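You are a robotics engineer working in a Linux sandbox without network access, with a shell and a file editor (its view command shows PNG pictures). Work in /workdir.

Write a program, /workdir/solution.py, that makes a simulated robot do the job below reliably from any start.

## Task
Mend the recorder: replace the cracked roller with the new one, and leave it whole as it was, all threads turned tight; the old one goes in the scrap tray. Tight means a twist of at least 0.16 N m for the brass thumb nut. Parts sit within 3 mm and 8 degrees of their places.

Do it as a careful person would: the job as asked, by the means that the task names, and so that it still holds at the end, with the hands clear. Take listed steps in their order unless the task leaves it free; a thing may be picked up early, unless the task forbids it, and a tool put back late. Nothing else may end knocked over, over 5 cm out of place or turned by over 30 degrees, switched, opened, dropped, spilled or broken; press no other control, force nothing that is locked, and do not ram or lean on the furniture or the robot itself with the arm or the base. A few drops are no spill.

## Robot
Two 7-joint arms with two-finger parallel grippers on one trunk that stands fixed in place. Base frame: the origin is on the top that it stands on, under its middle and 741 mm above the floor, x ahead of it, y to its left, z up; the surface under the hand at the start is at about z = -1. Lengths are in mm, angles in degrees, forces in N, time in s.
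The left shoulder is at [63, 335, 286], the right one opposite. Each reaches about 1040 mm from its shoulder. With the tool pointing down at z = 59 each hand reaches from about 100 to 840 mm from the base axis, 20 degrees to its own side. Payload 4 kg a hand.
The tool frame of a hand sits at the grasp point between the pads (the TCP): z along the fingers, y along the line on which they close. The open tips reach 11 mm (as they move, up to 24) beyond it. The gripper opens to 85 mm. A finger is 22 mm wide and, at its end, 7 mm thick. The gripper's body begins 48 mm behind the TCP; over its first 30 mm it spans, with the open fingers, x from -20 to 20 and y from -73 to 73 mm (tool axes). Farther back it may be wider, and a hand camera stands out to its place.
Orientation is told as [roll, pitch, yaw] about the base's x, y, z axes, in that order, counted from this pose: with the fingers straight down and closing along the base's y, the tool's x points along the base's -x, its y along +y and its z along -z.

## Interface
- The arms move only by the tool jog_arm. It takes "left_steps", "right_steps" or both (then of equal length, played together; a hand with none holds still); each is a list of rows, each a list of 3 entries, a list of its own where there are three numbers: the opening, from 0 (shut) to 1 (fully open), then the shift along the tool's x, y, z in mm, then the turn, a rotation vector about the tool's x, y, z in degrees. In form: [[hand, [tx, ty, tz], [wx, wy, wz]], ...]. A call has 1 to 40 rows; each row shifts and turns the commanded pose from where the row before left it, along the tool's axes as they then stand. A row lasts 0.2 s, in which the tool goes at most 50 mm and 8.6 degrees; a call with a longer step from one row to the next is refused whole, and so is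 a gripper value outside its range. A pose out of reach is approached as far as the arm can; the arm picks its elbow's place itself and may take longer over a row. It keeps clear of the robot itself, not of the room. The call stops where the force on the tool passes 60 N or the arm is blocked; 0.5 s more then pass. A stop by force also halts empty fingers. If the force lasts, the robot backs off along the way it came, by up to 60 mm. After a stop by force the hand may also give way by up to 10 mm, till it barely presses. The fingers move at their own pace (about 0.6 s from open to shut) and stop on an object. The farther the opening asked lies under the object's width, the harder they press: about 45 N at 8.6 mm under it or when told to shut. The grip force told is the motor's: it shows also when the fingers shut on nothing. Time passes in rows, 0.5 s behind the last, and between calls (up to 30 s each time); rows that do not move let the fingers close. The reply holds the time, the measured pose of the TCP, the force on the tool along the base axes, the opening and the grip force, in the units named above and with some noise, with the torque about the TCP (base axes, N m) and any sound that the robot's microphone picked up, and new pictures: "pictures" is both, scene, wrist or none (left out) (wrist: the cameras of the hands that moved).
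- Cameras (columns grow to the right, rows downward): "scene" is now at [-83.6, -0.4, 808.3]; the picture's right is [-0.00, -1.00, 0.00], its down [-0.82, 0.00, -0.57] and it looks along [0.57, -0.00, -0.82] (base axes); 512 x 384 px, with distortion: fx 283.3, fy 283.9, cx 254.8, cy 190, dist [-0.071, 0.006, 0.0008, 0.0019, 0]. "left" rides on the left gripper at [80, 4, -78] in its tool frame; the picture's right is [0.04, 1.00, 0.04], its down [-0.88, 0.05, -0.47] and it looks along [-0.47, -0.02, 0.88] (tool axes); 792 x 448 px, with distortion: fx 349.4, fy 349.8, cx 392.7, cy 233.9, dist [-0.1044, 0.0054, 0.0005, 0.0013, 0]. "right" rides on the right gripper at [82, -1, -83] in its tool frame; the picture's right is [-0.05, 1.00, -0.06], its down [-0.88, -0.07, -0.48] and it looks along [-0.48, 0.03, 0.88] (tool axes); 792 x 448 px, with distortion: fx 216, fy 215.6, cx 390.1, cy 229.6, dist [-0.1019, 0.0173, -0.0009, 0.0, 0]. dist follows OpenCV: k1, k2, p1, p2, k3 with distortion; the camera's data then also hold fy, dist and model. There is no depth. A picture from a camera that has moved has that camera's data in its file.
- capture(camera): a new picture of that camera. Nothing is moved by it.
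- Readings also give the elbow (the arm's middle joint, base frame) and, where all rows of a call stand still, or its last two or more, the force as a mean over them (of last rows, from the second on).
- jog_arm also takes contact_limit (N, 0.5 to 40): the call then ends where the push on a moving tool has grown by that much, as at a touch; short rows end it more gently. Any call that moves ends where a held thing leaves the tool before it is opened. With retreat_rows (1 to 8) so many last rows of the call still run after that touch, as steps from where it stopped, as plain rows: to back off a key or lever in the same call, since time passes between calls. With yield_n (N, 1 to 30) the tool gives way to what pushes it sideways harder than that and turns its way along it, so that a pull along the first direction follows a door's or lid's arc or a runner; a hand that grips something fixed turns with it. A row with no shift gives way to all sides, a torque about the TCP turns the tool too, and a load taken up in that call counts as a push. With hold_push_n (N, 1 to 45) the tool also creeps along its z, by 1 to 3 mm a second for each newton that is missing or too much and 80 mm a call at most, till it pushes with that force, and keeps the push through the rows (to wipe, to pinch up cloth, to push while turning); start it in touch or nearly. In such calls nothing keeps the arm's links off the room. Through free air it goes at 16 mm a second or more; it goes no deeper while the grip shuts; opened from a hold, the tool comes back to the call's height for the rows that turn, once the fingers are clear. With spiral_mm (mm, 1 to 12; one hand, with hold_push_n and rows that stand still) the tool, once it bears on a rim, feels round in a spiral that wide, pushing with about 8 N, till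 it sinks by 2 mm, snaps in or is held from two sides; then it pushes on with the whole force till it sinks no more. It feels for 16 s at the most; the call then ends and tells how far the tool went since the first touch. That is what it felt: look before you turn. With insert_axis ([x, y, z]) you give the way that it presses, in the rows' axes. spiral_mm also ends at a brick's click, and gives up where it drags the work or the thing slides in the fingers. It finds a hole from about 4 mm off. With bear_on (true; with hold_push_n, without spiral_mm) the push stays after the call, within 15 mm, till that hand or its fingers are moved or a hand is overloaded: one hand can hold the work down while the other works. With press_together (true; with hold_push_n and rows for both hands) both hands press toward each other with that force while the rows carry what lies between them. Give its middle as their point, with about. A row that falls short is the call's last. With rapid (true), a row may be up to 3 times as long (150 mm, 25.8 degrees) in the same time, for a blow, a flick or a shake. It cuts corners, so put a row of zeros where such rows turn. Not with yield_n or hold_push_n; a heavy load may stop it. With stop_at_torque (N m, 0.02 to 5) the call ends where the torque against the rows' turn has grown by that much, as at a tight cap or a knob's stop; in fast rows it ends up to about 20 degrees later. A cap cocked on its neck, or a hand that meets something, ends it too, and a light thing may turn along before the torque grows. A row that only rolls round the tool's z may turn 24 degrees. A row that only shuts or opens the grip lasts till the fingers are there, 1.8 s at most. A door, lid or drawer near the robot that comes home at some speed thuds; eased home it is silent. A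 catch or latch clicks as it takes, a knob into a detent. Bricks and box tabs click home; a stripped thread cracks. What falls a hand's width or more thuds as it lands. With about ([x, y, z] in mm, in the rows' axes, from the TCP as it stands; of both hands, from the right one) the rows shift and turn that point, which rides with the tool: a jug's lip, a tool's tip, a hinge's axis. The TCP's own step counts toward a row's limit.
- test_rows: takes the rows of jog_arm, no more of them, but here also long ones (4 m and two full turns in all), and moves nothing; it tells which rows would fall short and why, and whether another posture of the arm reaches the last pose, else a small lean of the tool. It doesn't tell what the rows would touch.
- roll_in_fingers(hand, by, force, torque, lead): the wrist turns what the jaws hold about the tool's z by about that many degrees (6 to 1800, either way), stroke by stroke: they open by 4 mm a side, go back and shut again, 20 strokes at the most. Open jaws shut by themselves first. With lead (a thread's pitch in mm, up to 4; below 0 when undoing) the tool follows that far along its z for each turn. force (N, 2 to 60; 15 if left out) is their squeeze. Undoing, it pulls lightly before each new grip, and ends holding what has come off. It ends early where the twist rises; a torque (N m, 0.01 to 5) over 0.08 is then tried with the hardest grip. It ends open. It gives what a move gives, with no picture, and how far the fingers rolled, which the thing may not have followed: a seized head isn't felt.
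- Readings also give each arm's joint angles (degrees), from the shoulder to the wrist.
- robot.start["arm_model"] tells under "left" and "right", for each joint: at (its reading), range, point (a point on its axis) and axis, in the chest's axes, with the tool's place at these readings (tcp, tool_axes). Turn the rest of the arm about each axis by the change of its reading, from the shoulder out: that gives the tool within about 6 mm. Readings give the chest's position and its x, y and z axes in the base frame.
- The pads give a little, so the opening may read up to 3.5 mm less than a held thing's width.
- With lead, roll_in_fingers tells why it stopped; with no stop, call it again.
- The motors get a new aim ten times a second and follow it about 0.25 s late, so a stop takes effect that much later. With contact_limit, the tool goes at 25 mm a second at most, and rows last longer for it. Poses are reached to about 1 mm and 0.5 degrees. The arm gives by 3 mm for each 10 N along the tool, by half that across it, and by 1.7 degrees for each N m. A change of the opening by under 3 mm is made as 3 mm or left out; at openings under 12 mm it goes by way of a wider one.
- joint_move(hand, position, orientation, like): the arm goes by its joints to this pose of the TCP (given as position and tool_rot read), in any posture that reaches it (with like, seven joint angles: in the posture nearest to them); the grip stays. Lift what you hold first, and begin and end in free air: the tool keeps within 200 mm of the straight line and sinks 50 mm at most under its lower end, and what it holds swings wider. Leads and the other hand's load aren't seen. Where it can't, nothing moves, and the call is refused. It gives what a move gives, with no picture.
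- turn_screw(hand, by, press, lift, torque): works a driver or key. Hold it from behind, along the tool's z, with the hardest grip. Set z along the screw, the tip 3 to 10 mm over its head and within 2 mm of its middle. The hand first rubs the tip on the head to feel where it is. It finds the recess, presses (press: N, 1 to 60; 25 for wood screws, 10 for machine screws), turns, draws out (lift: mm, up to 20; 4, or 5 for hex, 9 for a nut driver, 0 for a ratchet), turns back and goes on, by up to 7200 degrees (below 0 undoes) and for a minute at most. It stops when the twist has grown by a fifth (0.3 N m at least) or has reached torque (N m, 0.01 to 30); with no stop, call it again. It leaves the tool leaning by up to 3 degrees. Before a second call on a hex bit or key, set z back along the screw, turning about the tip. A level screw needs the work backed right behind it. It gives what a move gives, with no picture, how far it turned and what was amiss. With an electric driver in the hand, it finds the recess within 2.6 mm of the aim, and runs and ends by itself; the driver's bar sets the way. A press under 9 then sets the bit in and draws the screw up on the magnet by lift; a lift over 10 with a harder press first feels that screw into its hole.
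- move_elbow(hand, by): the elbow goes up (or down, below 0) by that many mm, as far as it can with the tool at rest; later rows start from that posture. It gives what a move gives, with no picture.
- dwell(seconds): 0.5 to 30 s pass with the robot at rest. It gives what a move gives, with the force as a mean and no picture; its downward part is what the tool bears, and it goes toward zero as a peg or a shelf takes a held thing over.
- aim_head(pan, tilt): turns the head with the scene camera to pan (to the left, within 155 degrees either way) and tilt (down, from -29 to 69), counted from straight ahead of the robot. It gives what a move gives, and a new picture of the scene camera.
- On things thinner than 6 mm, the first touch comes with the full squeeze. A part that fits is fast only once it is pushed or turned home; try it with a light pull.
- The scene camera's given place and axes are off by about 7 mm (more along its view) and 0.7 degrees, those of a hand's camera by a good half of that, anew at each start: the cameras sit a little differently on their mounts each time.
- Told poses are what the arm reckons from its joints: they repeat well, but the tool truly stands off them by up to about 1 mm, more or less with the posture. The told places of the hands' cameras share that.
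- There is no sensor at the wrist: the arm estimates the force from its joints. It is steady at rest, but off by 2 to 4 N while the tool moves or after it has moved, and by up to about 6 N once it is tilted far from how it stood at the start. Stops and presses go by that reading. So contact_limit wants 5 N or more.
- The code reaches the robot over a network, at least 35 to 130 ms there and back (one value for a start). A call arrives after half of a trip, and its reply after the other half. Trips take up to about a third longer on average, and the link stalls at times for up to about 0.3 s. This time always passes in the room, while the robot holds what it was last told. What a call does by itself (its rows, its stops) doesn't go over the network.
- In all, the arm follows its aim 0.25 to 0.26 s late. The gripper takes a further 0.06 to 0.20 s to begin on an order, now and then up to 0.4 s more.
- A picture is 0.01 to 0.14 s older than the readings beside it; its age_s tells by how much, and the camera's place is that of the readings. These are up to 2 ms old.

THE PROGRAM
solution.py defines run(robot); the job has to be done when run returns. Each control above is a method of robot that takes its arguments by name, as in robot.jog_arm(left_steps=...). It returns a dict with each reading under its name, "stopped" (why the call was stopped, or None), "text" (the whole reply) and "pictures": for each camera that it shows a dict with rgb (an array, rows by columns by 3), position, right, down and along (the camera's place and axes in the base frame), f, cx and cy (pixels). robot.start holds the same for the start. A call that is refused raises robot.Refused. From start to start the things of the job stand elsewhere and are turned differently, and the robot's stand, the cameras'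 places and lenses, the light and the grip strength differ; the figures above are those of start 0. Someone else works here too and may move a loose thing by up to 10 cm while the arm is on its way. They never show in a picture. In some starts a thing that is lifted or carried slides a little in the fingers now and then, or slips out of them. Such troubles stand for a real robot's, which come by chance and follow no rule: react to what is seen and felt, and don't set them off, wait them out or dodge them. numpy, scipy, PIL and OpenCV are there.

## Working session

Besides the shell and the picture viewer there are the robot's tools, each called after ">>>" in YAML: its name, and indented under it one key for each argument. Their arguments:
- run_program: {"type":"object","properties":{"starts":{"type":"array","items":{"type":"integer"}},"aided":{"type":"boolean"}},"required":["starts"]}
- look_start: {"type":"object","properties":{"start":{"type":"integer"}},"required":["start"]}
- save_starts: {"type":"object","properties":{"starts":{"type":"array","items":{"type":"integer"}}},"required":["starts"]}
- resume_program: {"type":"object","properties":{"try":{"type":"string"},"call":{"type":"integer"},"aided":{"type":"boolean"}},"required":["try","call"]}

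Start 0 reads:
time_s: 0.0
left_position: [369.0, 73.2, 397.1]
left_tool_rot: [0.0, 0.0, 0.2]
left_wrist_force: [-0.1, -0.1, -0.1]
left_torque: [-0.03, -0.03, -0.01]
left_grip_width: 85.1
left_grasp_force: 0.0
left_joint angles: [32.0, 12.5, -9.9, 76.0, 2.1, 91.7, 138.2]
left_elbow: [139.1, 287.0, 697.0]
right_position: [359.6, -285.8, 409.2]
right_tool_rot: [0.0, 0.0, 0.1]
right_wrist_force: [0.0, 0.1, -0.1]
right_torque: [-0.01, -0.04, 0.02]
right_grip_width: 85.1
right_grasp_force: 0.0
right_joint angles: [113.6, -29.2, 65.5, 90.8, 26.9, 101.0, 134.4]
right_elbow: [148.9, -510.0, 656.2]
chest position: [0.0, 0.1, 285.9]
chest axes: [[1.0, 0.0005, 0.0], [-0.0005, 1.0, 0.0], [0.0, 0.0, 1.0]]
head pan, tilt: [-0.3, 55.3]
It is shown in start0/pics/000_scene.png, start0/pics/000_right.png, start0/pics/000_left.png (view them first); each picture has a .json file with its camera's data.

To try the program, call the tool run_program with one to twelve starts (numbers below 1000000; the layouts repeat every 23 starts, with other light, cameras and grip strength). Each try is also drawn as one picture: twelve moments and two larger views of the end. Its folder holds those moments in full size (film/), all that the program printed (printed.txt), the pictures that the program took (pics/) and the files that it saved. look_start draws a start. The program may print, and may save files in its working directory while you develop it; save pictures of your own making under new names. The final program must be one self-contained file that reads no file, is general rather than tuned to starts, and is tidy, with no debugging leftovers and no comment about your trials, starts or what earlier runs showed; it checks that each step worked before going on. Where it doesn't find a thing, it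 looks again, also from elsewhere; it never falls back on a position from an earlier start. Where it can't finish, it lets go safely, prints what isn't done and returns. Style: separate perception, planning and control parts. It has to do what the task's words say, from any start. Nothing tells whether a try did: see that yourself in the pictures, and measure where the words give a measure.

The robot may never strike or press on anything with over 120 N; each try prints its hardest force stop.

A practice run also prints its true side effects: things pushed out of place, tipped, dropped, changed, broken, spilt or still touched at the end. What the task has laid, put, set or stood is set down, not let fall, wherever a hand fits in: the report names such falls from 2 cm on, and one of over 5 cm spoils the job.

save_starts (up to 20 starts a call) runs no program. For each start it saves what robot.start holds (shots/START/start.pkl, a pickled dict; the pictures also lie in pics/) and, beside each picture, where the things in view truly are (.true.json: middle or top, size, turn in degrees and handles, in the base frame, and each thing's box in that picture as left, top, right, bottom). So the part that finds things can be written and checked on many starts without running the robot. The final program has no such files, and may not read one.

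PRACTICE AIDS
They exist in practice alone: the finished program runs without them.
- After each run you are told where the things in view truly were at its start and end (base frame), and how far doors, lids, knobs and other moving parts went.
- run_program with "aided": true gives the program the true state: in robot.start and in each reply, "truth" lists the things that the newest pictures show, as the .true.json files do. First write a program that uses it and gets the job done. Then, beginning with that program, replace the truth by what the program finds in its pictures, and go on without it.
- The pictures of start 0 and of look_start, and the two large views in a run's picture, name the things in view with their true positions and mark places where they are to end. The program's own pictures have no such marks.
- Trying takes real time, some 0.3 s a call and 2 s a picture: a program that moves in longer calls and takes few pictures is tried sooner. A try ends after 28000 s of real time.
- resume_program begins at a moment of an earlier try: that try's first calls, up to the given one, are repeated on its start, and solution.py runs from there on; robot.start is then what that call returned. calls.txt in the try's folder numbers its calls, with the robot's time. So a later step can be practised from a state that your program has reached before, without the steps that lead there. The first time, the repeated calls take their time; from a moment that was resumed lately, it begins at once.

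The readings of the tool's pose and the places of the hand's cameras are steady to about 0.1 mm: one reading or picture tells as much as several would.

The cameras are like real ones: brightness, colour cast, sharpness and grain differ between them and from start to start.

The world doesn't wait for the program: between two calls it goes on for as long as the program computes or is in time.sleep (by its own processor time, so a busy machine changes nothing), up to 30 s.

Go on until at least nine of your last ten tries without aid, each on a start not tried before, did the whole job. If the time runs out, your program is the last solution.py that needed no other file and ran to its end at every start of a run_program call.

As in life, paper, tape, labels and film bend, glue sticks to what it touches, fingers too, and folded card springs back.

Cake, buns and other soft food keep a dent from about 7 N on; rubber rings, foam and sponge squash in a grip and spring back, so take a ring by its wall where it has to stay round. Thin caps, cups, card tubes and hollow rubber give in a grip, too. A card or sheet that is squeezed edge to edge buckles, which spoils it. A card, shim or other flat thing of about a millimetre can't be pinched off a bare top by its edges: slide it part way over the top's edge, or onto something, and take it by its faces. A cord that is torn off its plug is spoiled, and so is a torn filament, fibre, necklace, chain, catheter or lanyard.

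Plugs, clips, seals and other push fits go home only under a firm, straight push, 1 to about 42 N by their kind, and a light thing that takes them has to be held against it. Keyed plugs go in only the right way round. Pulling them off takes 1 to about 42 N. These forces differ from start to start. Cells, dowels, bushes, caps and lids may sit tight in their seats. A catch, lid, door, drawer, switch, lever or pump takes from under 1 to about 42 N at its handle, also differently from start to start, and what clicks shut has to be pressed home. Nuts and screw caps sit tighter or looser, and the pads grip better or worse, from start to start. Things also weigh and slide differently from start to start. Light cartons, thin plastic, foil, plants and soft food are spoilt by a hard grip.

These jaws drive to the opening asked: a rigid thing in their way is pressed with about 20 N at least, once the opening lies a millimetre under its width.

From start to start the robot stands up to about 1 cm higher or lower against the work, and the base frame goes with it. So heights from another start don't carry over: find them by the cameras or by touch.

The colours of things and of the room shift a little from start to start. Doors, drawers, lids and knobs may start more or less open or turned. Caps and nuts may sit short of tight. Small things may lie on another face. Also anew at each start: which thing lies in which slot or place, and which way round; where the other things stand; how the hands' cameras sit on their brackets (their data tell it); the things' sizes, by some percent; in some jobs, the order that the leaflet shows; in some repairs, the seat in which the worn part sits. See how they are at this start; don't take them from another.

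```bash
cd /workdir; ls -laR . | head -50; cat start0/pics/*.json; nproc; python3 -c "import cv2, numpy, scipy; print(cv2.__version__, numpy.__version__, scipy.__version__)"
```

```text
.:
total 16
drwxr-xr-x  4 agent agent 4096 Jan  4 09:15 .
drwxr-xr-x 22 root  root  4096 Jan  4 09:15 ..
drwxr-xr-x  2 agent agent 4096 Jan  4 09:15 pics
drwxr-xr-x  3 agent agent 4096 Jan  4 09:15 start0

./pics:
total 8
drwxr-xr-x 2 agent agent 4096 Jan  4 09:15 .
drwxr-xr-x 4 agent agent 4096 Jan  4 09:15 ..

./start0:
total 12
drwxr-xr-x 3 agent agent 4096 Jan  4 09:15 .
drwxr-xr-x 4 agent agent 4096 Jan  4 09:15 ..
drwxr-xr-x 2 agent agent 4096 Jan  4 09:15 pics

./start0/pics:
total 1240
drwxr-xr-x 2 agent agent   4096 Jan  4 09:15 .
drwxr-xr-x 3 agent agent   4096 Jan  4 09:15 ..
-rw-r--r-- 1 agent agent    274 Jan  1  1970 000_left.json
-rw-r--r-- 1 agent agent 414488 Jan  1  1970 000_left.png
-rw-r--r-- 1 agent agent    270 Jan  1  1970 000_right.json
-rw-r--r-- 1 agent agent 542941 Jan  1  1970 000_right.png
-rw-r--r-- 1 agent agent    268 Jan  1  1970 000_scene.json
-rw-r--r-- 1 agent agent 285726 Jan  1  1970 000_scene.png
{"position": [288.1, 76.8, 475.8], "right": [-0.0443, 0.9981, -0.0412], "down": [0.8805, 0.0585, 0.4705], "along": [0.4721, -0.0154, -0.8814], "f": 349.4, "cx": 392.7, "cy": 233.9, "fy": 349.8, "dist": [-0.1044, 0.0054, 0.0005, 0.0013, 0], "model": "radial", "age_s": 0.045}{"position": [277.5, -287.4, 492.6], "right": [0.0431, 0.9971, 0.063], "down": [0.8748, -0.0681, 0.4797], "along": [0.4826, 0.0344, -0.8752], "f": 216.0, "cx": 390.1, "cy": 229.6, "fy": 215.6, "dist": [-0.1019, 0.0173, -0.0009, 0.0, 0], "model": "radial", "age_s": 0.03}{"position": [-83.6, -0.4, 808.3], "right": [-0.0041, -1.0, 0.0], "down": [-0.8222, 0.0033, -0.5692], "along": [0.5692, -0.0023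, -0.8222], "f": 283.3, "cx": 254.8, "cy": 190.0, "fy": 283.9, "dist": [-0.071, 0.006, 0.0008, 0.0019, 0], "model": "radial", "age_s": 0.037}2
4.12.0 2.3.5 1.16.1
```

View /workdir/start0/pics/000_scene.png

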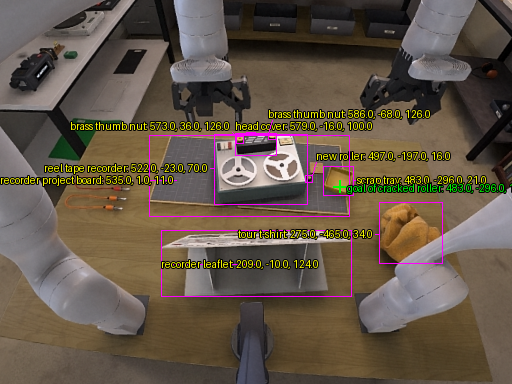

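View /workdir/start0/pics/000_right.png

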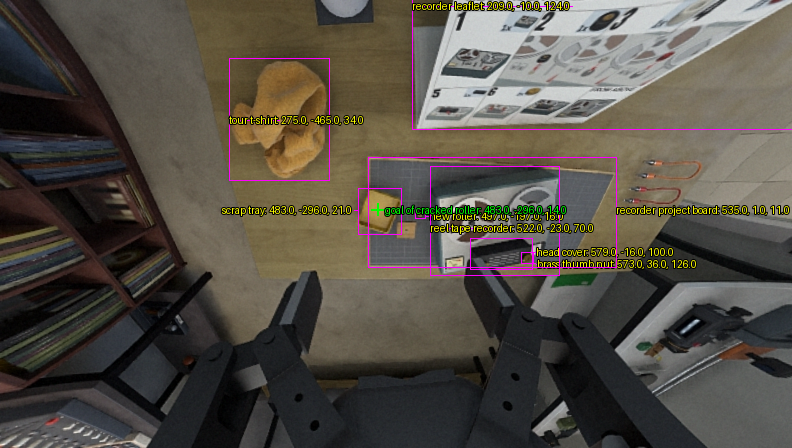

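View /workdir/start0/pics/000_left.png

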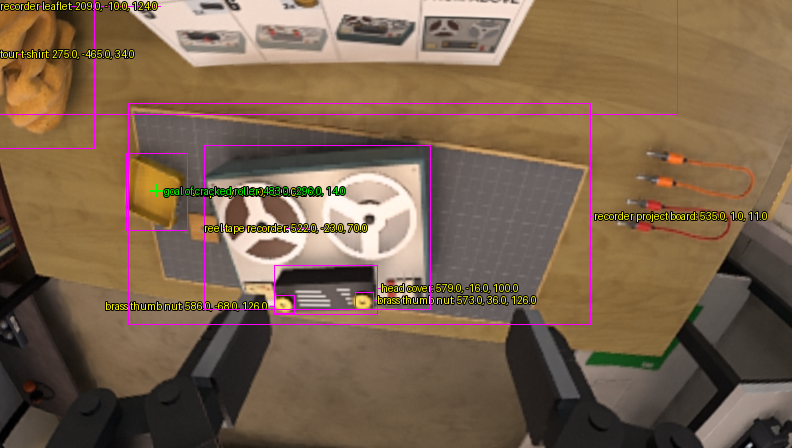

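>>> save_starts:
  starts: [0,1,2,3,4,5,6,7,8,9,10,11]

```text
shots/0: start.pkl, pics/000_scene.true.json, pics/000_right.true.json, pics/000_left.true.json
shots/1: start.pkl, pics/000_scene.true.json, pics/000_right.true.json, pics/000_left.true.json
shots/2: start.pkl, pics/000_scene.true.json, pics/000_right.true.json, pics/000_left.true.json
shots/3: start.pkl, pics/000_scene.true.json, pics/000_right.true.json, pics/000_left.true.json
shots/4: start.pkl, pics/000_scene.true.json, pics/000_right.true.json, pics/000_left.true.json
shots/5: start.pkl, pics/000_scene.true.json, pics/000_right.true.json, pics/000_left.true.json
shots/6: start.pkl, pics/000_scene.true.json, pics/000_right.true.json, pics/000_left.true.json
shots/7: start.pkl, pics/000_scene.true.json, pics/000_right.true.json, pics/000_left.true.json
shots/8: start.pkl, pics/000_scene.true.json, pics/000_right.true.json, pics/000_left.true.json
shots/9: start.pkl, pics/000_scene.true.json, pics/000_right.true.json, pics/000_left.true.json
shots/10: start.pkl, pics/000_scene.true.json, pics/000_right.true.json, pics/000_left.true.json
shots/11: start.pkl, pics/000_scene.true.json, pics/000_right.true.json, pics/000_left.true.json
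```

>>> look_start:
  start: 1

```text
time_s: 0.0
left_position: [383.6, 253.6, 359.7]
left_tool_rot: [0.0, 0.0, 0.0]
left_wrist_force: [-0.1, 0.1, 0.1]
left_torque: [-0.02, -0.02, 0.0]
left_grip_width: 85.1
left_grasp_force: 0.0
left_joint angles: [120.7, -24.6, 79.7, 95.6, 24.2, 89.2, 137.6]
left_elbow: [155.0, 469.8, 671.0]
right_position: [498.6, -335.5, 360.0]
right_tool_rot: [0.0, 0.0, 0.0]
right_wrist_force: [0.0, 0.0, 0.0]
right_torque: [0.0, 0.0, 0.0]
right_grip_width: 85.1
right_grasp_force: 0.0
right_joint angles: [-36.9, 27.5, -60.7, 74.7, 23.7, 90.9, 159.7]
right_elbow: [206.0, -451.0, 662.0]
chest position: [-0.0, -0.0, 285.8]
chest axes: [[1.0, 0.0, 0.0], [0.0, 1.0, 0.0], [0.0, 0.0, 1.0]]
head pan, tilt: [-2.9, 51.0]
pictures: runs/002_start1/pics/000_scene.png, runs/002_start1/pics/000_right.png, runs/002_start1/pics/000_left.png
```

```bash
cd /workdir; ls shots/0 shots/0/pics; cat shots/0/pics/000_scene.true.json; echo; python3 -c "
import pickle
d=pickle.load(open('shots/0/start.pkl','rb'))
for k,v in d.items():
    if k=='pictures':
        for c,p in v.items(): print(c,{a:(b.shape if a=='rgb' else b) for a,b in p.items()})
    else: print(k,v)
"
```

```text
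shots/0:
pics
start.pkl

shots/0/pics:
000_left.json
000_left.png
000_left.true.json
000_right.json
000_right.png
000_right.true.json
000_scene.json
000_scene.png
000_scene.true.json
{"time_s": 0.0, "things": [{"name": "new roller", "centre": [497.0, -197.0, 16.0], "size": [22.0, 22.0, 11.0], "yaw": -45.0, "tilt": 0, "foot_top_z": [10.0, 21.0], "box": [305, 175, 312, 182]}, {"name": "head cover", "centre": [579.0, -16.0, 100.0], "size": [131.0, 45.0, 39.0], "yaw": 97.0, "tilt": 0, "foot_top_z": [80.0, 120.0], "box": [235, 133, 276, 155]}, {"name": "brass thumb nut", "centre": [586.0, -68.0, 126.0], "size": [22.0, 21.0, 12.0], "yaw": 97.0, "tilt": 0, "foot_top_z": [120.0, 132.0], "box": [268, 133, 276, 139]}, {"name": "brass thumb nut", "centre": [573.0, 36.0, 126.0], "size": [22.0, 21.0, 12.0], "yaw": 97.0, "tilt": 0, "foot_top_z": [120.0, 132.0], "box": [236, 136, 243, 143]}, {"name": "reel scrap", "top": [483.0, -296.0, 14.0], "size": [87.0, 74.0], "yaw": 156.0}, {"name": "recorder leaflet", "centre": [209.0, -10.0, 124.0], "size": [395.0, 181.0, 249.0], "yaw": 92.0, "tilt": 0, "foot_top_z": [-1.0, 248.0], "box": [161, 230, 351, 296]}, {"name": "reel tape recorder", "centre": [522.0, -23.0, 70.0], "size": [281.0, 216.0, 119.0], "yaw": 97.0, "tilt": 0, "foot_top_z": [10.0, 129.0], "box": [214, 134, 307, 204]}, {"name": "scrap tray", "centre": [483.0, -296.0, 21.0], "size": [93.0, 80.0, 21.0], "yaw": 156.0, "tilt": 0, "foot_top_z": [10.0, 31.0], "box": [323, 166, 353, 195]}, {"name": "tour t-shirt", "centre": [275.0, -465.0, 34.0], "corners": [[178.0, -454.0, 30.0], [281.0, -588.0, 4.0], [386.0, -505.0, 1.0], [231.0, -374.0, 58.0]], "top_z": 101.0, "own_corners": [[255.0, -403.0, 0.0], [298.0, -457.0, 0.0], [255.0, -569.0, 0.0], [234.0, -485.0, 0.0]], "lies_open": 0.17,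 "neck": [251.0, -478.0, 75.0], "box": [379, 202, 442, 263]}, {"name": "recorder project board", "centre": [535.0, 1.0, 11.0], "size": [656.0, 300.0, 24.0], "yaw": 85.0, "tilt": 0, "foot_top_z": [-1.0, 23.0], "box": [149, 135, 349, 216]}]}
stopped None
text time_s: 0.0
left_position: [369.0, 73.2, 397.1]
left_tool_rot: [0.0, 0.0, 0.2]
left_wrist_force: [-0.1, -0.1, -0.1]
left_torque: [-0.03, -0.03, -0.01]
left_grip_width: 85.1
left_grasp_force: 0.0
left_joint angles: [32.0, 12.5, -9.9, 76.0, 2.1, 91.7, 138.2]
left_elbow: [139.1, 287.0, 697.0]
right_position: [359.6, -285.8, 409.2]
right_tool_rot: [0.0, 0.0, 0.1]
right_wrist_force: [0.0, 0.1, -0.1]
right_torque: [-0.01, -0.04, 0.02]
right_grip_width: 85.1
right_grasp_force: 0.0
right_joint angles: [113.6, -29.2, 65.5, 90.8, 26.9, 101.0, 134.4]
right_elbow: [148.9, -510.0, 656.2]
chest position: [0.0, 0.1, 285.9]
chest axes: [[1.0, 0.0005, 0.0], [-0.0005, 1.0, 0.0], [0.0, 0.0, 1.0]]
head pan, tilt: [-0.3, 55.3]
time_s 0.0
left_position [369.0, 73.2, 397.1]
left_tool_rot [0.0, 0.0, 0.2]
left_wrist_force [-0.1, -0.1, -0.1]
left_torque [-0.03, -0.03, -0.01]
left_grip_width 85.1
left_grasp_force 0.0
left_joint angles [32.0, 12.5, -9.9, 76.0, 2.1, 91.7, 138.2]
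left_elbow [139.1, 287.0, 697.0]
right_position [359.6, -285.8, 409.2]
right_tool_rot [0.0, 0.0, 0.1]
right_wrist_force [0.0, 0.1, -0.1]
right_torque [-0.01, -0.04, 0.02]
right_grip_width 85.1
right_grasp_force 0.0
right_joint angles [113.6, -29.2, 65.5, 90.8, 26.9, 101.0, 134.4]
right_elbow [148.9, -510.0, 656.2]
chest position [0.0, 0.1, 285.9]
chest axes [[1.0, 0.0005, 0.0], [-0.0005, 1.0, 0.0], [0.0, 0.0, 1.0]]
head pan, tilt [-0.3, 55.3]
scene {'position': array([-8.360e+01, -4.000e-01,  8.083e+02]), 'right': array([-0.0041, -1.    ,  0.    ]), 'down': array([-0.8222,  0.0033, -0.5692]), 'along': array([ 0.5692, -0.0023, -0.8222]), 'f': 283.3, 'cx': 254.8, 'cy': 190.0, 'fy': 283.9, 'dist': array([-0.071 ,  0.006 ,  0.0008,  0.0019,  0.    ]), 'model': 'radial', 'age_s': 0.037, 'rgb': (384, 512, 3)}
right {'position': array([ 277.5, -287.4,  492.6]), 'right': array([0.0431, 0.9971, 0.063 ]), 'down': array([ 0.8748, -0.0681,  0.4797]), 'along': array([ 0.4826,  0.0344, -0.8752]), 'f': 216.0, 'cx': 390.1, 'cy': 229.6, 'fy': 215.6, 'dist': array([-0.1019,  0.0173, -0.0009,  0.    ,  0.    ]), 'model': 'radial', 'age_s': 0.03, 'rgb': (448, 792, 3)}
left {'position': array([288.1,  76.8, 475.8]), 'right': array([-0.0443,  0.9981, -0.0412]), 'down': array([0.8805, 0.0585, 0.4705]), 'along': array([ 0.4721, -0.0154, -0.8814]), 'f': 349.4, 'cx': 392.7, 'cy': 233.9, 'fy': 349.8, 'dist': array([-0.1044,  0.0054,  0.0005,  0.0013,  0.    ]), 'model': 'radial', 'age_s': 0.045, 'rgb': (448, 792, 3)}
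arm_model {'left': {'at': [32.03, 12.45, -9.91, 76.02, 2.09, 91.69, 138.22], 'range': [[-175.0, 175.0], [-126.0, 126.0], [-175.0, 175.0], [2.0, 145.0], [-175.0, 175.0], [-117.0, 117.0], [-175.0, 175.0]], 'point': [[60.0, 330.0, -128.3], [62.9, 334.6, 0.0], [104.7, 315.9, 205.5], [138.9, 287.1, 411.1], [290.3, 143.9, 417.6], [369.3, 73.4, 420.8], [369.2, 73.1, 253.3]], 'axis': [[0.0, 0.0, -1.0], [0.5304, 0.8477, 0.0], [0.1828, -0.1144, 0.9765], [0.665, 0.7459, -0.0371], [0.7468, -0.6644, 0.0299], [0.6647, 0.7471, -0.0007], [-0.0001, -0.0008, -1.0]], 'slides': [False, False, False, False, False, False, False], 'tcp': [369.2, 73.0, 111.3], 'tool_axes': [[-1.0, -0.0022, 0.0001], [-0.0022, 1.0, -0.0008], [-0.0001, -0.0008, -1.0]]}, 'right': {'at': [113.56, -29.25, 65.49, 90.76, 26.95, 101.03, 134.43], 'range': [[-175.0, 175.0], [-126.0, 126.0], [-175.0, 175.0], [2.0, 145.0], [-175.0, 175.0], [-117.0, 117.0], [-175.0, 175.0]], 'point': [[60.0, -330.0, -128.3], [64.9, -327.9, 0.0], [111.9, -419.5, 183.6], [148.5, -510.2, 370.0], [287.2, -360.4, 412.7], [359.8, -286.0, 432.9], [359.7, -285.9, 265.5]], 'axis': [[0.0, 0.0, 1.0], [-0.9166, -0.3997, 0.0], [-0.1953, 0.4478, -0.8725], [-0.6976, 0.5619, 0.4445], [-0.6867, -0.7014, -0.1911], [-0.7145, 0.6996, -0.0003], [-0.0001, 0.0003, 1.0]], 'slides': [False, False, False, False, False, False, False], 'tcp': [359.7, -285.9, 123.4], 'tool_axes': [[-1.0, -0.0005, -0.0001], [-0.0005, 1.0, -0.0003], [0.0001, -0.0003, -1.0]]}}
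```

>>> save_starts:
  starts: [12,13,14,15,16,17,18,19,20,21,22]

```text
shots/12: start.pkl, pics/000_scene.true.json, pics/000_right.true.json, pics/000_left.true.json
shots/13: start.pkl, pics/000_scene.true.json, pics/000_right.true.json, pics/000_left.true.json
shots/14: start.pkl, pics/000_scene.true.json, pics/000_right.true.json, pics/000_left.true.json
shots/15: start.pkl, pics/000_scene.true.json, pics/000_right.true.json, pics/000_left.true.json
shots/16: start.pkl, pics/000_scene.true.json, pics/000_right.true.json, pics/000_left.true.json
shots/17: start.pkl, pics/000_scene.true.json, pics/000_right.true.json, pics/000_left.true.json
shots/18: start.pkl, pics/000_scene.true.json, pics/000_right.true.json, pics/000_left.true.json
shots/19: start.pkl, pics/000_scene.true.json, pics/000_right.true.json, pics/000_left.true.json
shots/20: start.pkl, pics/000_scene.true.json, pics/000_right.true.json, pics/000_left.true.json
shots/21: start.pkl, pics/000_scene.true.json, pics/000_right.true.json, pics/000_left.true.json
shots/22: start.pkl, pics/000_scene.true.json, pics/000_right.true.json, pics/000_left.true.json
```

```bash
cd /workdir; mkdir -p dev tmp; cat > dev/ov.py <<'E'
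import pickle,json,numpy as np,cv2
ims=[]
for s in range(23):
    d=pickle.load(open(f'shots/{s}/start.pkl','rb'))
    t=json.load(open(f'shots/{s}/pics/000_scene.true.json'))['things']
    print(s,'L',d['left_position'],'R',d['right_position'],{c:(p['f'],p['rgb'].shape[:2]) for c,p in d['pictures'].items()}, d['head pan, tilt'])
    for x in t:
        print('    ',x['name'],x.get('centre',x.get('top')),x.get('size'),x.get('yaw'),x.get('tilt'),x.get('foot_top_z'))
    im=d['pictures']['scene']['rgb'][:,:,::-1].copy()
    cv2.putText(im,str(s),(10,30),0,1,(0,255,255),2)
    ims.append(cv2.resize(im,(512,384)))
ims.append(ims[0]*0)
for k in range(2):
    cv2.imwrite(f'tmp/ov{k}.png',np.vstack([np.hstack(ims[k*12+r*4:k*12+r*4+4]) for r in range(3)]))
E
python3 dev/ov.py
```

```text
0 L [369.0, 73.2, 397.1] R [359.6, -285.8, 409.2] {'scene': (283.3, (384, 512)), 'right': (216.0, (448, 792)), 'left': (349.4, (448, 792))} [-0.3, 55.3]
     new roller [497.0, -197.0, 16.0] [22.0, 22.0, 11.0] -45.0 0 [10.0, 21.0]
     head cover [579.0, -16.0, 100.0] [131.0, 45.0, 39.0] 97.0 0 [80.0, 120.0]
     brass thumb nut [586.0, -68.0, 126.0] [22.0, 21.0, 12.0] 97.0 0 [120.0, 132.0]
     brass thumb nut [573.0, 36.0, 126.0] [22.0, 21.0, 12.0] 97.0 0 [120.0, 132.0]
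     reel scrap [483.0, -296.0, 14.0] [87.0, 74.0] 156.0 None None
     recorder leaflet [209.0, -10.0, 124.0] [395.0, 181.0, 249.0] 92.0 0 [-1.0, 248.0]
     reel tape recorder [522.0, -23.0, 70.0] [281.0, 216.0, 119.0] 97.0 0 [10.0, 129.0]
     scrap tray [483.0, -296.0, 21.0] [93.0, 80.0, 21.0] 156.0 0 [10.0, 31.0]
     tour t-shirt [275.0, -465.0, 34.0] None None None None
     recorder project board [535.0, 1.0, 11.0] [656.0, 300.0, 24.0] 85.0 0 [-1.0, 23.0]
1 L [383.6, 253.6, 359.7] R [498.6, -335.5, 360.0] {'scene': (284.1, (384, 512)), 'right': (178.1, (448, 792)), 'left': (212.0, (448, 792))} [-2.9, 51.0]
     new roller [624.0, 73.0, 10.0] [23.0, 23.0, 11.0] -53.0 0 [5.0, 16.0]
     head cover [550.0, 172.0, 95.0] [131.0, 45.0, 39.0] 86.0 0 [75.0, 115.0]
     brass thumb nut [546.0, 120.0, 121.0] [23.0, 21.0, 12.0] 86.0 0 [114.0, 127.0]
     brass thumb nut [554.0, 225.0, 121.0] [23.0, 21.0, 12.0] 86.0 0 [114.0, 127.0]
     reel scrap [527.0, -148.0, 9.0] [88.0, 76.0] -150.0 None None
     recorder leaflet [221.0, 318.0, 121.0] [403.0, 185.0, 254.0] 89.0 0 [-6.0, 248.0]
     reel tape recorder [492.0, 177.0, 64.0] [281.0, 216.0, 119.0] 86.0 0 [5.0, 124.0]
     recorder project board [509.0, 168.0, 6.0] [657.0, 300.0, 24.0] 86.0 0 [-6.0, 18.0]
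     scrap tray [527.0, -148.0, 16.0] [93.0, 82.0, 23.0] -150.0 0 [5.0, 28.0]
     tour t-shirt [256.0, -301.0, 28.0] None None None None
2 L [366.0, 87.7, 386.3] R [410.1, -207.3, 339.6] {'scene': (216.5, (384, 512)), 'right': (257.0, (448, 792)), 'left': (226.1, (448, 792))} [-11.6, 49.6]
     new roller [512.0, -191.0, 20.0] [23.0, 23.0, 12.0] -63.0 0 [14.0, 26.0]
     head cover [546.0, 39.0, 102.0] [137.0, 47.0, 41.0] 95.0 0 [81.0, 122.0]
     brass thumb nut [550.0, -15.0, 128.0] [23.0, 22.0, 13.0] 95.0 0 [122.0, 135.0]
     brass thumb nut [541.0, 94.0, 128.0] [23.0, 22.0, 13.0] 95.0 0 [122.0, 135.0]
     reel scrap [405.0, -183.0, 12.0] [91.0, 79.0] 0.0 None None
     scrap tray [405.0, -183.0, 19.0] [97.0, 85.0, 23.0] 0.0 0 [8.0, 31.0]
     reel tape recorder [485.0, 34.0, 70.0] [293.0, 224.0, 124.0] 95.0 0 [8.0, 132.0]
     recorder leaflet [186.0, -22.0, 126.0] [409.0, 188.0, 259.0] 92.0 0 [-4.0, 255.0]
     tour t-shirt [265.0, -423.0, 31.0] None None None None
     recorder project board [510.0, 50.0, 9.0] [683.0, 312.0, 25.0] 87.0 0 [-4.0, 22.0]
3 L [434.1, 153.1, 346.2] R [319.5, -197.6, 410.6] {'scene': (231.7, (384, 512)), 'right': (241.6, (448, 792)), 'left': (258.6, (448, 792))} [-12.3, 50.9]
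     new roller [566.0, -196.0, 22.0] [23.0, 23.0, 11.0] 40.0 0 [16.0, 27.0]
     head cover [576.0, 57.0, 101.0] [132.0, 45.0, 39.0] 103.0 0 [81.0, 120.0]
     brass thumb nut [588.0, 5.0, 127.0] [23.0, 21.0, 12.0] 103.0 0 [120.0, 133.0]
     brass thumb nut [563.0, 108.0, 127.0] [23.0, 21.0, 12.0] 103.0 0 [120.0, 133.0]
     reel scrap [472.0, -212.0, 15.0] [93.0, 72.0] -80.0 None None
     reel tape recorder [519.0, 43.0, 70.0] [282.0, 216.0, 119.0] 103.0 0 [10.0, 130.0]
     recorder leaflet [256.0, 39.0, 129.0] [410.0, 188.0, 259.0] 87.0 0 [-1.0, 258.0]
     recorder project board [541.0, 25.0, 11.0] [658.0, 301.0, 24.0] 92.0 0 [-1.0, 24.0]
     scrap tray [472.0, -212.0, 22.0] [99.0, 78.0, 23.0] -80.0 0 [10.0, 34.0]
4 L [459.0, 13.8, 400.8] R [412.5, -425.9, 339.7] {'scene': (233.5, (384, 512)), 'right': (219.6, (448, 792)), 'left': (243.8, (448, 792))} [-37.1, 41.9]
     new roller [567.0, -285.0, 17.0] [23.0, 23.0, 12.0] -56.0 0 [11.0, 23.0]
     head cover [564.0, -94.0, 105.0] [136.0, 47.0, 41.0] 86.0 0 [84.0, 125.0]
     brass thumb nut [560.0, -148.0, 131.0] [23.0, 22.0, 13.0] 86.0 0 [125.0, 138.0]
     brass thumb nut [568.0, -40.0, 131.0] [23.0, 22.0, 13.0] 86.0 0 [125.0, 138.0]
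     reel scrap [419.0, -359.0, 15.0] [100.0, 77.0] 3.0 None None
     scrap tray [419.0, -359.0, 22.0] [106.0, 84.0, 21.0] 3.0 0 [11.0, 33.0]
     tour t-shirt [290.0, -587.0, 35.0] None None None None
     reel tape recorder [503.0, -90.0, 73.0] [292.0, 224.0, 124.0] 86.0 0 [11.0, 135.0]
     recorder leaflet [228.0, -65.0, 129.0] [411.0, 188.0, 259.0] 81.0 0 [0.0, 259.0]
     recorder project board [524.0, -108.0, 12.0] [682.0, 312.0, 25.0] 88.0 0 [0.0, 25.0]
5 L [440.3, 132.8, 344.0] R [464.4, -282.9, 349.4] {'scene': (218.7, (384, 512)), 'right': (202.3, (448, 792)), 'left': (210.8, (448, 792))} [-13.6, 63.2]
     new roller [504.0, -164.0, 9.0] [22.0, 22.0, 11.0] -3.0 0 [3.0, 15.0]
     head cover [561.0, 0.0, 93.0] [131.0, 45.0, 39.0] 84.0 0 [74.0, 113.0]
     brass thumb nut [555.0, -52.0, 119.0] [22.0, 21.0, 12.0] 84.0 0 [113.0, 125.0]
     brass thumb nut [567.0, 52.0, 119.0] [22.0, 21.0, 12.0] 84.0 0 [113.0, 125.0]
     reel scrap [406.0, -202.0, 8.0] [90.0, 80.0] 175.0 None None
     reel tape recorder [503.0, 6.0, 63.0] [281.0, 216.0, 119.0] 84.0 0 [3.0, 122.0]
     scrap tray [406.0, -202.0, 15.0] [96.0, 86.0, 24.0] 175.0 0 [3.0, 27.0]
     recorder project board [512.0, 3.0, 4.0] [656.0, 300.0, 24.0] 87.0 0 [-8.0, 16.0]
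     recorder leaflet [186.0, 18.0, 115.0] [390.0, 179.0, 247.0] 83.0 0 [-8.0, 239.0]
     tour t-shirt [267.0, -471.0, 27.0] None None None None
6 L [455.1, 66.3, 379.2] R [370.8, -272.5, 394.3] {'scene': (282.6, (384, 512)), 'right': (225.1, (448, 792)), 'left': (259.5, (448, 792))} [-8.8, 50.4]
     new roller [645.0, -80.0, 11.0] [23.0, 23.0, 11.0] -36.0 0 [5.0, 17.0]
     head cover [558.0, -38.0, 96.0] [132.0, 45.0, 40.0] 79.0 0 [76.0, 116.0]
     brass thumb nut [548.0, -90.0, 122.0] [23.0, 21.0, 12.0] 79.0 0 [115.0, 128.0]
     brass thumb nut [568.0, 14.0, 122.0] [23.0, 21.0, 12.0] 79.0 0 [115.0, 128.0]
     reel scrap [512.0, -338.0, 11.0] [91.0, 78.0] -175.0 None None
     reel tape recorder [501.0, -27.0, 65.0] [282.0, 216.0, 120.0] 79.0 0 [5.0, 125.0]
     recorder project board [524.0, -38.0, 6.0] [659.0, 301.0, 24.0] 85.0 0 [-6.0, 19.0]
     recorder leaflet [207.0, -27.0, 120.0] [399.0, 183.0, 252.0] 100.0 0 [-6.0, 246.0]
     scrap tray [512.0, -339.0, 18.0] [97.0, 84.0, 21.0] -175.0 4 [4.0, 32.0]
     tour t-shirt [262.0, -503.0, 29.0] None None None None
7 L [397.8, 229.9, 347.2] R [360.6, -108.3, 349.7] {'scene': (233.4, (384, 512)), 'right': (254.4, (448, 792)), 'left': (232.4, (448, 792))} [1.0, 52.8]
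     new roller [592.0, -146.0, 14.0] [23.0, 23.0, 12.0] 19.0 0 [8.0, 20.0]
     head cover [548.0, 161.0, 101.0] [136.0, 47.0, 41.0] 102.0 0 [81.0, 122.0]
     brass thumb nut [560.0, 108.0, 128.0] [23.0, 22.0, 13.0] 102.0 0 [122.0, 134.0]
     brass thumb nut [536.0, 214.0, 128.0] [23.0, 22.0, 13.0] 102.0 0 [122.0, 134.0]
     reel scrap [445.0, -123.0, 12.0] [92.0, 76.0] 37.0 None None
     reel tape recorder [489.0, 149.0, 70.0] [292.0, 224.0, 123.0] 102.0 0 [8.0, 132.0]
     recorder leaflet [203.0, 31.0, 120.0] [391.0, 179.0, 247.0] 94.0 0 [-3.0, 243.0]
     scrap tray [445.0, -123.0, 19.0] [97.0, 82.0, 22.0] 37.0 0 [8.0, 30.0]
     recorder project board [501.0, 134.0, 9.0] [680.0, 311.0, 25.0] 96.0 0 [-3.0, 22.0]
     tour t-shirt [336.0, -373.0, 31.0] None None None None
8 L [358.4, 114.8, 399.2] R [401.3, -225.6, 319.5] {'scene': (224.0, (384, 512)), 'right': (242.6, (448, 792)), 'left': (174.4, (448, 792))} [-26.4, 47.0]
     head cover [569.0, 24.0, 95.0] [130.0, 44.0, 39.0] 85.0 0 [76.0, 115.0]
     brass thumb nut [565.0, -28.0, 121.0] [22.0, 21.0, 12.0] 85.0 0 [115.0, 127.0]
     brass thumb nut [573.0, 75.0, 121.0] [22.0, 21.0, 12.0] 85.0 0 [115.0, 127.0]
     reel scrap [443.0, -193.0, 10.0] [95.0, 69.0] 147.0 None None
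     scrap tray [443.0, -193.0, 17.0] [102.0, 75.0, 22.0] 147.0 0 [6.0, 28.0]
     recorder leaflet [232.0, -61.0, 124.0] [407.0, 187.0, 257.0] 92.0 0 [-5.0, 252.0]
     tour t-shirt [318.0, -459.0, 30.0] None None None None
     reel tape recorder [512.0, 28.0, 65.0] [278.0, 213.0, 118.0] 85.0 0 [6.0, 124.0]
     recorder project board [517.0, 36.0, 7.0] [648.0, 296.0, 24.0] 92.0 0 [-5.0, 19.0]
9 L [346.5, 146.2, 354.5] R [418.8, -188.6, 338.5] {'scene': (276.1, (384, 512)), 'right': (261.9, (448, 792)), 'left': (231.9, (448, 792))} [-15.5, 56.4]
     new roller [527.0, -193.0, 15.0] [22.0, 22.0, 11.0] 164.0 0 [9.0, 20.0]
     head cover [570.0, 32.0, 98.0] [130.0, 45.0, 39.0] 90.0 0 [79.0, 117.0]
     brass thumb nut [570.0, -20.0, 123.0] [22.0, 21.0, 12.0] 90.0 0 [117.0, 130.0]
     brass thumb nut [570.0, 84.0, 123.0] [22.0, 21.0, 12.0] 90.0 0 [117.0, 130.0]
     reel scrap [659.0, -183.0, 13.0] [96.0, 79.0] -110.0 None None
     recorder leaflet [211.0, 57.0, 128.0] [411.0, 188.0, 260.0] 83.0 0 [-2.0, 257.0]
     reel tape recorder [513.0, 32.0, 68.0] [278.0, 213.0, 118.0] 90.0 0 [9.0, 127.0]
     scrap tray [659.0, -183.0, 20.0] [102.0, 86.0, 22.0] -110.0 0 [9.0, 31.0]
     tour t-shirt [330.0, -444.0, 33.0] None None None None
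     recorder project board [537.0, 47.0, 10.0] [649.0, 297.0, 24.0] 91.0 0 [-2.0, 22.0]
10 L [454.9, 66.4, 368.0] R [311.0, -212.5, 395.2] {'scene': (261.1, (384, 512)), 'right': (197.8, (448, 792)), 'left': (223.6, (448, 792))} [-5.8, 52.2]
     new roller [568.0, -303.0, 11.0] [23.0, 23.0, 11.0] 84.0 0 [6.0, 17.0]
     head cover [572.0, -14.0, 97.0] [134.0, 46.0, 40.0] 85.0 0 [77.0, 117.0]
     brass thumb nut [567.0, -68.0, 124.0] [23.0, 22.0, 12.0] 85.0 0 [117.0, 130.0]
     brass thumb nut [577.0, 39.0, 124.0] [23.0, 22.0, 12.0] 85.0 0 [117.0, 130.0]
     reel scrap [434.0, -224.0, 9.0] [91.0, 73.0] -163.0 None None
     reel tape recorder [513.0, -9.0, 66.0] [287.0, 220.0, 121.0] 85.0 0 [6.0, 127.0]
     recorder project board [516.0, -15.0, 7.0] [669.0, 306.0, 25.0] 88.0 0 [-6.0, 19.0]
     recorder leaflet [206.0, 56.0, 120.0] [398.0, 183.0, 252.0] 81.0 0 [-6.0, 246.0]
     scrap tray [434.0, -224.0, 16.0] [97.0, 79.0, 20.0] -163.0 0 [6.0, 26.0]
11 L [367.8, 75.1, 351.6] R [385.1, -252.3, 374.1] {'scene': (250.4, (384, 512)), 'right': (239.0, (448, 792)), 'left': (265.9, (448, 792))} [-16.9, 57.7]
     new roller [562.0, -203.0, 14.0] [23.0, 23.0, 12.0] -9.0 0 [8.0, 20.0]
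     head cover [566.0, -30.0, 101.0] [136.0, 47.0, 41.0] 86.0 0 [81.0, 122.0]
     brass thumb nut [562.0, -84.0, 128.0] [23.0, 22.0, 13.0] 86.0 0 [122.0, 135.0]
     brass thumb nut [569.0, 25.0, 128.0] [23.0, 22.0, 13.0] 86.0 0 [122.0, 135.0]
     reel scrap [435.0, -296.0, 12.0] [92.0, 75.0] -164.0 None None
     recorder leaflet [198.0, 8.0, 122.0] [399.0, 183.0, 252.0] 97.0 0 [-4.0, 248.0]
     reel tape recorder [505.0, -26.0, 70.0] [292.0, 224.0, 124.0] 86.0 0 [8.0, 132.0]
     scrap tray [435.0, -296.0, 18.0] [98.0, 81.0, 21.0] -164.0 0 [8.0, 28.0]
     recorder project board [514.0, -21.0, 9.0] [682.0, 312.0, 25.0] 86.0 0 [-4.0, 22.0]
     tour t-shirt [264.0, -492.0, 31.0] None None None None
12 L [451.3, 599.2, 334.5] R [387.0, -248.7, 332.8] {'scene': (216.6, (384, 512)), 'right': (241.6, (448, 792)), 'left': (247.0, (448, 792))} [-9.3, 52.0]
     new roller [527.0, -248.0, 10.0] [24.0, 24.0, 12.0] -169.0 0 [4.0, 16.0]
     head cover [572.0, -1.0, 98.0] [138.0, 47.0, 41.0] 83.0 0 [78.0, 119.0]
     brass thumb nut [565.0, -56.0, 126.0] [24.0, 22.0, 13.0] 83.0 0 [119.0, 132.0]
     brass thumb nut [578.0, 54.0, 126.0] [24.0, 22.0, 13.0] 83.0 0 [119.0, 132.0]
     reel scrap [439.0, -213.0, 8.0] [98.0, 74.0] -105.0 None None
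     scrap tray [439.0, -213.0, 15.0] [104.0, 79.0, 22.0] -105.0 0 [4.0, 26.0]
     red patch lead [465.0, 570.0, -5.0] None None None None
     orange patch lead [390.0, 572.0, -5.0] None None None None
     red patch plug [445.0, 460.0, -1.0] [14.0, 14.0, 67.0] -173.0 90 [-8.0, 6.0]
     red patch plug [481.0, 459.0, -1.0] [14.0, 14.0, 67.0] -32.0 90 [-8.0, 6.0]
     orange patch plug [406.0, 461.0, -1.0] [14.0, 14.0, 67.0] -9.0 90 [-8.0, 6.0]
     orange patch plug [370.0, 462.0, -1.0] [14.0, 14.0, 67.0] -169.0 90 [-8.0, 6.0]
     tour t-shirt [316.0, -463.0, 27.0] None None None None
     recorder leaflet [241.0, 23.0, 120.0] [404.0, 185.0, 255.0] 94.0 0 [-8.0, 247.0]
     reel tape recorder [511.0, 6.0, 66.0] [296.0, 227.0, 125.0] 83.0 0 [4.0, 129.0]
13 L [357.0, 120.2, 395.6] R [476.2, -262.4, 340.8] {'scene': (279.9, (384, 512)), 'right': (265.4, (448, 792)), 'left': (255.1, (448, 792))} [0.0, 50.0]
     new roller [627.0, -152.0, 14.0] [22.0, 22.0, 11.0] -44.0 0 [9.0, 20.0]
     head cover [552.0, 78.0, 97.0] [130.0, 44.0, 39.0] 94.0 0 [78.0, 117.0]
     brass thumb nut [556.0, 26.0, 123.0] [22.0, 21.0, 12.0] 94.0 0 [117.0, 129.0]
     brass thumb nut [548.0, 130.0, 123.0] [22.0, 21.0, 12.0] 94.0 0 [117.0, 129.0]
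     reel scrap [606.0, -256.0, 12.0] [93.0, 74.0] 158.0 None None
     scrap tray [606.0, -256.0, 19.0] [99.0, 80.0, 21.0] 158.0 0 [9.0, 29.0]
     reel tape recorder [495.0, 73.0, 67.0] [278.0, 213.0, 118.0] 94.0 0 [9.0, 126.0]
     tour t-shirt [345.0, -446.0, 32.0] None None None None
     recorder leaflet [200.0, -19.0, 121.0] [390.0, 179.0, 247.0] 89.0 0 [-3.0, 244.0]
     recorder project board [517.0, 59.0, 9.0] [648.0, 296.0, 24.0] 95.0 0 [-3.0, 22.0]
14 L [424.3, 176.9, 362.6] R [324.7, -190.3, 401.5] {'scene': (245.7, (384, 512)), 'right': (216.9, (448, 792)), 'left': (218.7, (448, 792))} [-12.4, 51.9]
     new roller [527.0, -122.0, 19.0] [23.0, 23.0, 11.0] -22.0 16 [9.0, 28.0]
     head cover [544.0, 76.0, 101.0] [132.0, 45.0, 40.0] 109.0 0 [81.0, 121.0]
     brass thumb nut [561.0, 26.0, 127.0] [23.0, 22.0, 12.0] 109.0 0 [121.0, 133.0]
     brass thumb nut [527.0, 126.0, 127.0] [23.0, 22.0, 12.0] 109.0 0 [121.0, 133.0]
     reel scrap [530.0, -237.0, 14.0] [97.0, 80.0] -32.0 None None
     reel tape recorder [489.0, 57.0, 70.0] [283.0, 217.0, 120.0] 109.0 0 [10.0, 130.0]
     recorder leaflet [198.0, 64.0, 122.0] [389.0, 178.0, 246.0] 92.0 0 [-1.0, 245.0]
     recorder project board [494.0, 72.0, 11.0] [660.0, 302.0, 25.0] 97.0 0 [-1.0, 23.0]
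     scrap tray [530.0, -237.0, 20.0] [103.0, 87.0, 20.0] -32.0 0 [10.0, 31.0]
     tour t-shirt [335.0, -437.0, 34.0] None None None None
15 L [350.3, 136.2, 399.6] R [479.4, -257.0, 344.7] {'scene': (268.0, (384, 512)), 'right': (193.3, (448, 792)), 'left': (235.3, (448, 792))} [-1.7, 54.0]
     new roller [634.0, -91.0, 17.0] [23.0, 23.0, 12.0] -167.0 0 [11.0, 23.0]
     head cover [517.0, -5.0, 104.0] [135.0, 46.0, 41.0] 87.0 0 [83.0, 124.0]
     brass thumb nut [514.0, -59.0, 130.0] [23.0, 22.0, 13.0] 87.0 0 [124.0, 136.0]
     brass thumb nut [520.0, 48.0, 130.0] [23.0, 22.0, 13.0] 87.0 0 [124.0, 136.0]
     reel scrap [435.0, -219.0, 15.0] [90.0, 76.0] 174.0 None None
     scrap tray [435.0, -219.0, 22.0] [95.0, 82.0, 21.0] 174.0 0 [11.0, 32.0]
     recorder leaflet [214.0, -32.0, 129.0] [411.0, 188.0, 259.0] 93.0 0 [-1.0, 259.0]
     reel tape recorder [457.0, -2.0, 72.0] [289.0, 222.0, 122.0] 87.0 0 [11.0, 133.0]
     recorder project board [500.0, 0.0, 12.0] [675.0, 309.0, 25.0] 88.0 0 [-1.0, 25.0]
     tour t-shirt [263.0, -478.0, 34.0] None None None None
16 L [537.5, 78.2, 348.4] R [363.9, -281.1, 365.0] {'scene': (283.9, (384, 512)), 'right': (245.0, (448, 792)), 'left': (260.3, (448, 792))} [-8.7, 52.8]
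     new roller [563.0, -330.0, 17.0] [24.0, 24.0, 12.0] 103.0 16 [8.0, 27.0]
     head cover [540.0, -42.0, 104.0] [139.0, 48.0, 42.0] 87.0 0 [83.0, 124.0]
     brass thumb nut [537.0, -98.0, 131.0] [24.0, 23.0, 13.0] 87.0 0 [124.0, 137.0]
     brass thumb nut [542.0, 13.0, 131.0] [24.0, 23.0, 13.0] 87.0 0 [124.0, 137.0]
     reel scrap [443.0, -301.0, 12.0] [101.0, 76.0] 41.0 None None
     reel tape recorder [478.0, -39.0, 71.0] [298.0, 228.0, 126.0] 87.0 0 [8.0, 134.0]
     scrap tray [443.0, -301.0, 19.0] [107.0, 82.0, 21.0] 41.0 0 [8.0, 29.0]
     recorder project board [514.0, -53.0, 9.0] [695.0, 318.0, 26.0] 93.0 0 [-4.0, 22.0]
     tour t-shirt [318.0, -549.0, 31.0] None None None None
     recorder leaflet [182.0, 35.0, 122.0] [398.0, 183.0, 252.0] 90.0 0 [-4.0, 248.0]
17 L [538.4, 72.1, 312.8] R [377.0, -263.2, 363.7] {'scene': (260.0, (384, 512)), 'right': (235.2, (448, 792)), 'left': (175.6, (448, 792))} [-32.2, 58.4]
     new roller [604.0, -230.0, 11.0] [23.0, 23.0, 11.0] -13.0 0 [5.0, 17.0]
     head cover [571.0, -54.0, 96.0] [133.0, 46.0, 40.0] 90.0 0 [76.0, 116.0]
     brass thumb nut [571.0, -107.0, 122.0] [23.0, 22.0, 12.0] 90.0 0 [116.0, 129.0]
     brass thumb nut [571.0, -1.0, 122.0] [23.0, 22.0, 12.0] 90.0 0 [116.0, 129.0]
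     reel scrap [413.0, -266.0, 9.0] [96.0, 74.0] -94.0 None None
     reel tape recorder [512.0, -54.0, 65.0] [285.0, 219.0, 121.0] 90.0 0 [5.0, 126.0]
     recorder project board [521.0, -41.0, 6.0] [665.0, 304.0, 25.0] 86.0 0 [-6.0, 18.0]
     scrap tray [413.0, -266.0, 16.0] [102.0, 81.0, 22.0] -94.0 0 [5.0, 27.0]
     recorder leaflet [188.0, -36.0, 125.0] [417.0, 191.0, 263.0] 88.0 0 [-6.0, 257.0]
     tour t-shirt [265.0, -509.0, 29.0] None None None None
18 L [314.4, 206.1, 392.9] R [433.6, -153.0, 346.6] {'scene': (259.2, (384, 512)), 'right': (220.4, (448, 792)), 'left': (215.2, (448, 792))} [-0.5, 49.2]
     head cover [610.0, 156.0, 104.0] [136.0, 47.0, 41.0] 86.0 0 [83.0, 124.0]
     brass thumb nut [607.0, 102.0, 130.0] [23.0, 22.0, 13.0] 86.0 0 [124.0, 137.0]
     brass thumb nut [614.0, 210.0, 130.0] [23.0, 22.0, 13.0] 86.0 0 [124.0, 137.0]
     reel scrap [507.0, -146.0, 16.0] [93.0, 68.0] 22.0 None None
     recorder leaflet [270.0, 296.0, 128.0] [410.0, 188.0, 259.0] 73.0 0 [-1.0, 258.0]
     scrap tray [506.0, -147.0, 23.0] [99.0, 74.0, 21.0] 22.0 4 [8.0, 37.0]
     tour t-shirt [285.0, -295.0, 34.0] None None None None
     reel tape recorder [550.0, 160.0, 72.0] [291.0, 223.0, 123.0] 86.0 0 [10.0, 134.0]
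19 L [329.0, 181.5, 422.1] R [367.0, -83.2, 394.9] {'scene': (291.0, (384, 512)), 'right': (213.5, (448, 792)), 'left': (182.4, (448, 792))} [3.7, 49.9]
     new roller [627.0, -78.0, 14.0] [23.0, 23.0, 11.0] 95.0 0 [9.0, 20.0]
     head cover [575.0, 143.0, 100.0] [134.0, 46.0, 40.0] 78.0 0 [80.0, 121.0]
     brass thumb nut [564.0, 91.0, 127.0] [23.0, 22.0, 12.0] 78.0 0 [120.0, 133.0]
     brass thumb nut [586.0, 196.0, 127.0] [23.0, 22.0, 12.0] 78.0 0 [120.0, 133.0]
     reel scrap [548.0, -159.0, 15.0] [94.0, 71.0] 160.0 None None
     recorder leaflet [199.0, 44.0, 126.0] [407.0, 187.0, 257.0] 88.0 0 [-3.0, 254.0]
     reel tape recorder [517.0, 156.0, 69.0] [287.0, 220.0, 121.0] 78.0 0 [9.0, 130.0]
     scrap tray [548.0, -159.0, 22.0] [100.0, 77.0, 22.0] 160.0 4 [8.0, 37.0]
     tour t-shirt [288.0, -328.0, 32.0] None None None None
20 L [541.0, 50.0, 352.5] R [356.7, -290.0, 363.2] {'scene': (207.3, (384, 512)), 'right': (228.2, (448, 792)), 'left': (204.2, (448, 792))} [-16.0, 50.7]
     new roller [584.0, -253.0, 9.0] [23.0, 23.0, 12.0] 8.0 0 [4.0, 15.0]
     head cover [537.0, -73.0, 97.0] [135.0, 46.0, 41.0] 79.0 0 [76.0, 117.0]
     brass thumb nut [527.0, -126.0, 123.0] [23.0, 22.0, 13.0] 79.0 0 [117.0, 129.0]
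     brass thumb nut [547.0, -20.0, 123.0] [23.0, 22.0, 13.0] 79.0 0 [117.0, 129.0]
     reel scrap [412.0, -325.0, 7.0] [95.0, 69.0] -138.0 None None
     reel tape recorder [478.0, -62.0, 65.0] [290.0, 223.0, 123.0] 79.0 0 [4.0, 127.0]
     scrap tray [412.0, -325.0, 14.0] [101.0, 75.0, 21.0] -138.0 0 [4.0, 24.0]
     recorder project board [509.0, -66.0, 5.0] [677.0, 310.0, 25.0] 85.0 0 [-8.0, 17.0]
     tour t-shirt [249.0, -532.0, 27.0] None None None None
     recorder leaflet [211.0, 42.0, 115.0] [391.0, 179.0, 247.0] 81.0 0 [-8.0, 239.0]
21 L [368.6, 76.6, 351.9] R [356.7, -290.6, 399.6] {'scene': (246.3, (384, 512)), 'right': (231.3, (448, 792)), 'left': (168.6, (448, 792))} [-4.4, 44.5]
     new roller [623.0, -225.0, 9.0] [24.0, 24.0, 12.0] -40.0 0 [4.0, 15.0]
     head cover [534.0, -48.0, 98.0] [137.0, 47.0, 41.0] 95.0 0 [77.0, 118.0]
     brass thumb nut [538.0, -102.0, 125.0] [24.0, 22.0, 13.0] 95.0 0 [118.0, 131.0]
     brass thumb nut [529.0, 7.0, 125.0] [24.0, 22.0, 13.0] 95.0 0 [118.0, 131.0]
     reel scrap [433.0, -315.0, 8.0] [90.0, 77.0] 95.0 None None
     recorder leaflet [207.0, 60.0, 119.0] [404.0, 185.0, 255.0] 92.0 0 [-8.0, 247.0]
     reel tape recorder [473.0, -53.0, 66.0] [294.0, 225.0, 125.0] 95.0 0 [4.0, 128.0]
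     recorder project board [507.0, -31.0, 5.0] [686.0, 314.0, 25.0] 88.0 0 [-8.0, 17.0]
     scrap tray [433.0, -315.0, 14.0] [96.0, 83.0, 22.0] 95.0 0 [4.0, 25.0]
     tour t-shirt [270.0, -509.0, 27.0] None None None None
22 L [366.8, 81.4, 407.8] R [466.4, -355.7, 328.8] {'scene': (228.3, (384, 512)), 'right': (233.5, (448, 792)), 'left': (237.2, (448, 792))} [-10.6, 51.6]
     head cover [568.0, -49.0, 106.0] [139.0, 47.0, 42.0] 75.0 0 [85.0, 127.0]
     brass thumb nut [554.0, -102.0, 133.0] [24.0, 23.0, 13.0] 75.0 0 [127.0, 140.0]
     brass thumb nut [582.0, 5.0, 133.0] [24.0, 23.0, 13.0] 75.0 0 [127.0, 140.0]
     reel scrap [403.0, -256.0, 15.0] [87.0, 77.0] -6.0 None None
     scrap tray [403.0, -256.0, 22.0] [93.0, 83.0, 21.0] -6.0 0 [11.0, 33.0]
     recorder leaflet [203.0, 9.0, 129.0] [409.0, 188.0, 259.0] 100.0 0 [-1.0, 258.0]
     tour t-shirt [272.0, -512.0, 34.0] None None None None
     reel tape recorder [509.0, -33.0, 74.0] [297.0, 228.0, 126.0] 75.0 0 [11.0, 137.0]
     recorder project board [520.0, -40.0, 12.0] [693.0, 317.0, 26.0] 86.0 0 [-1.0, 25.0]
```

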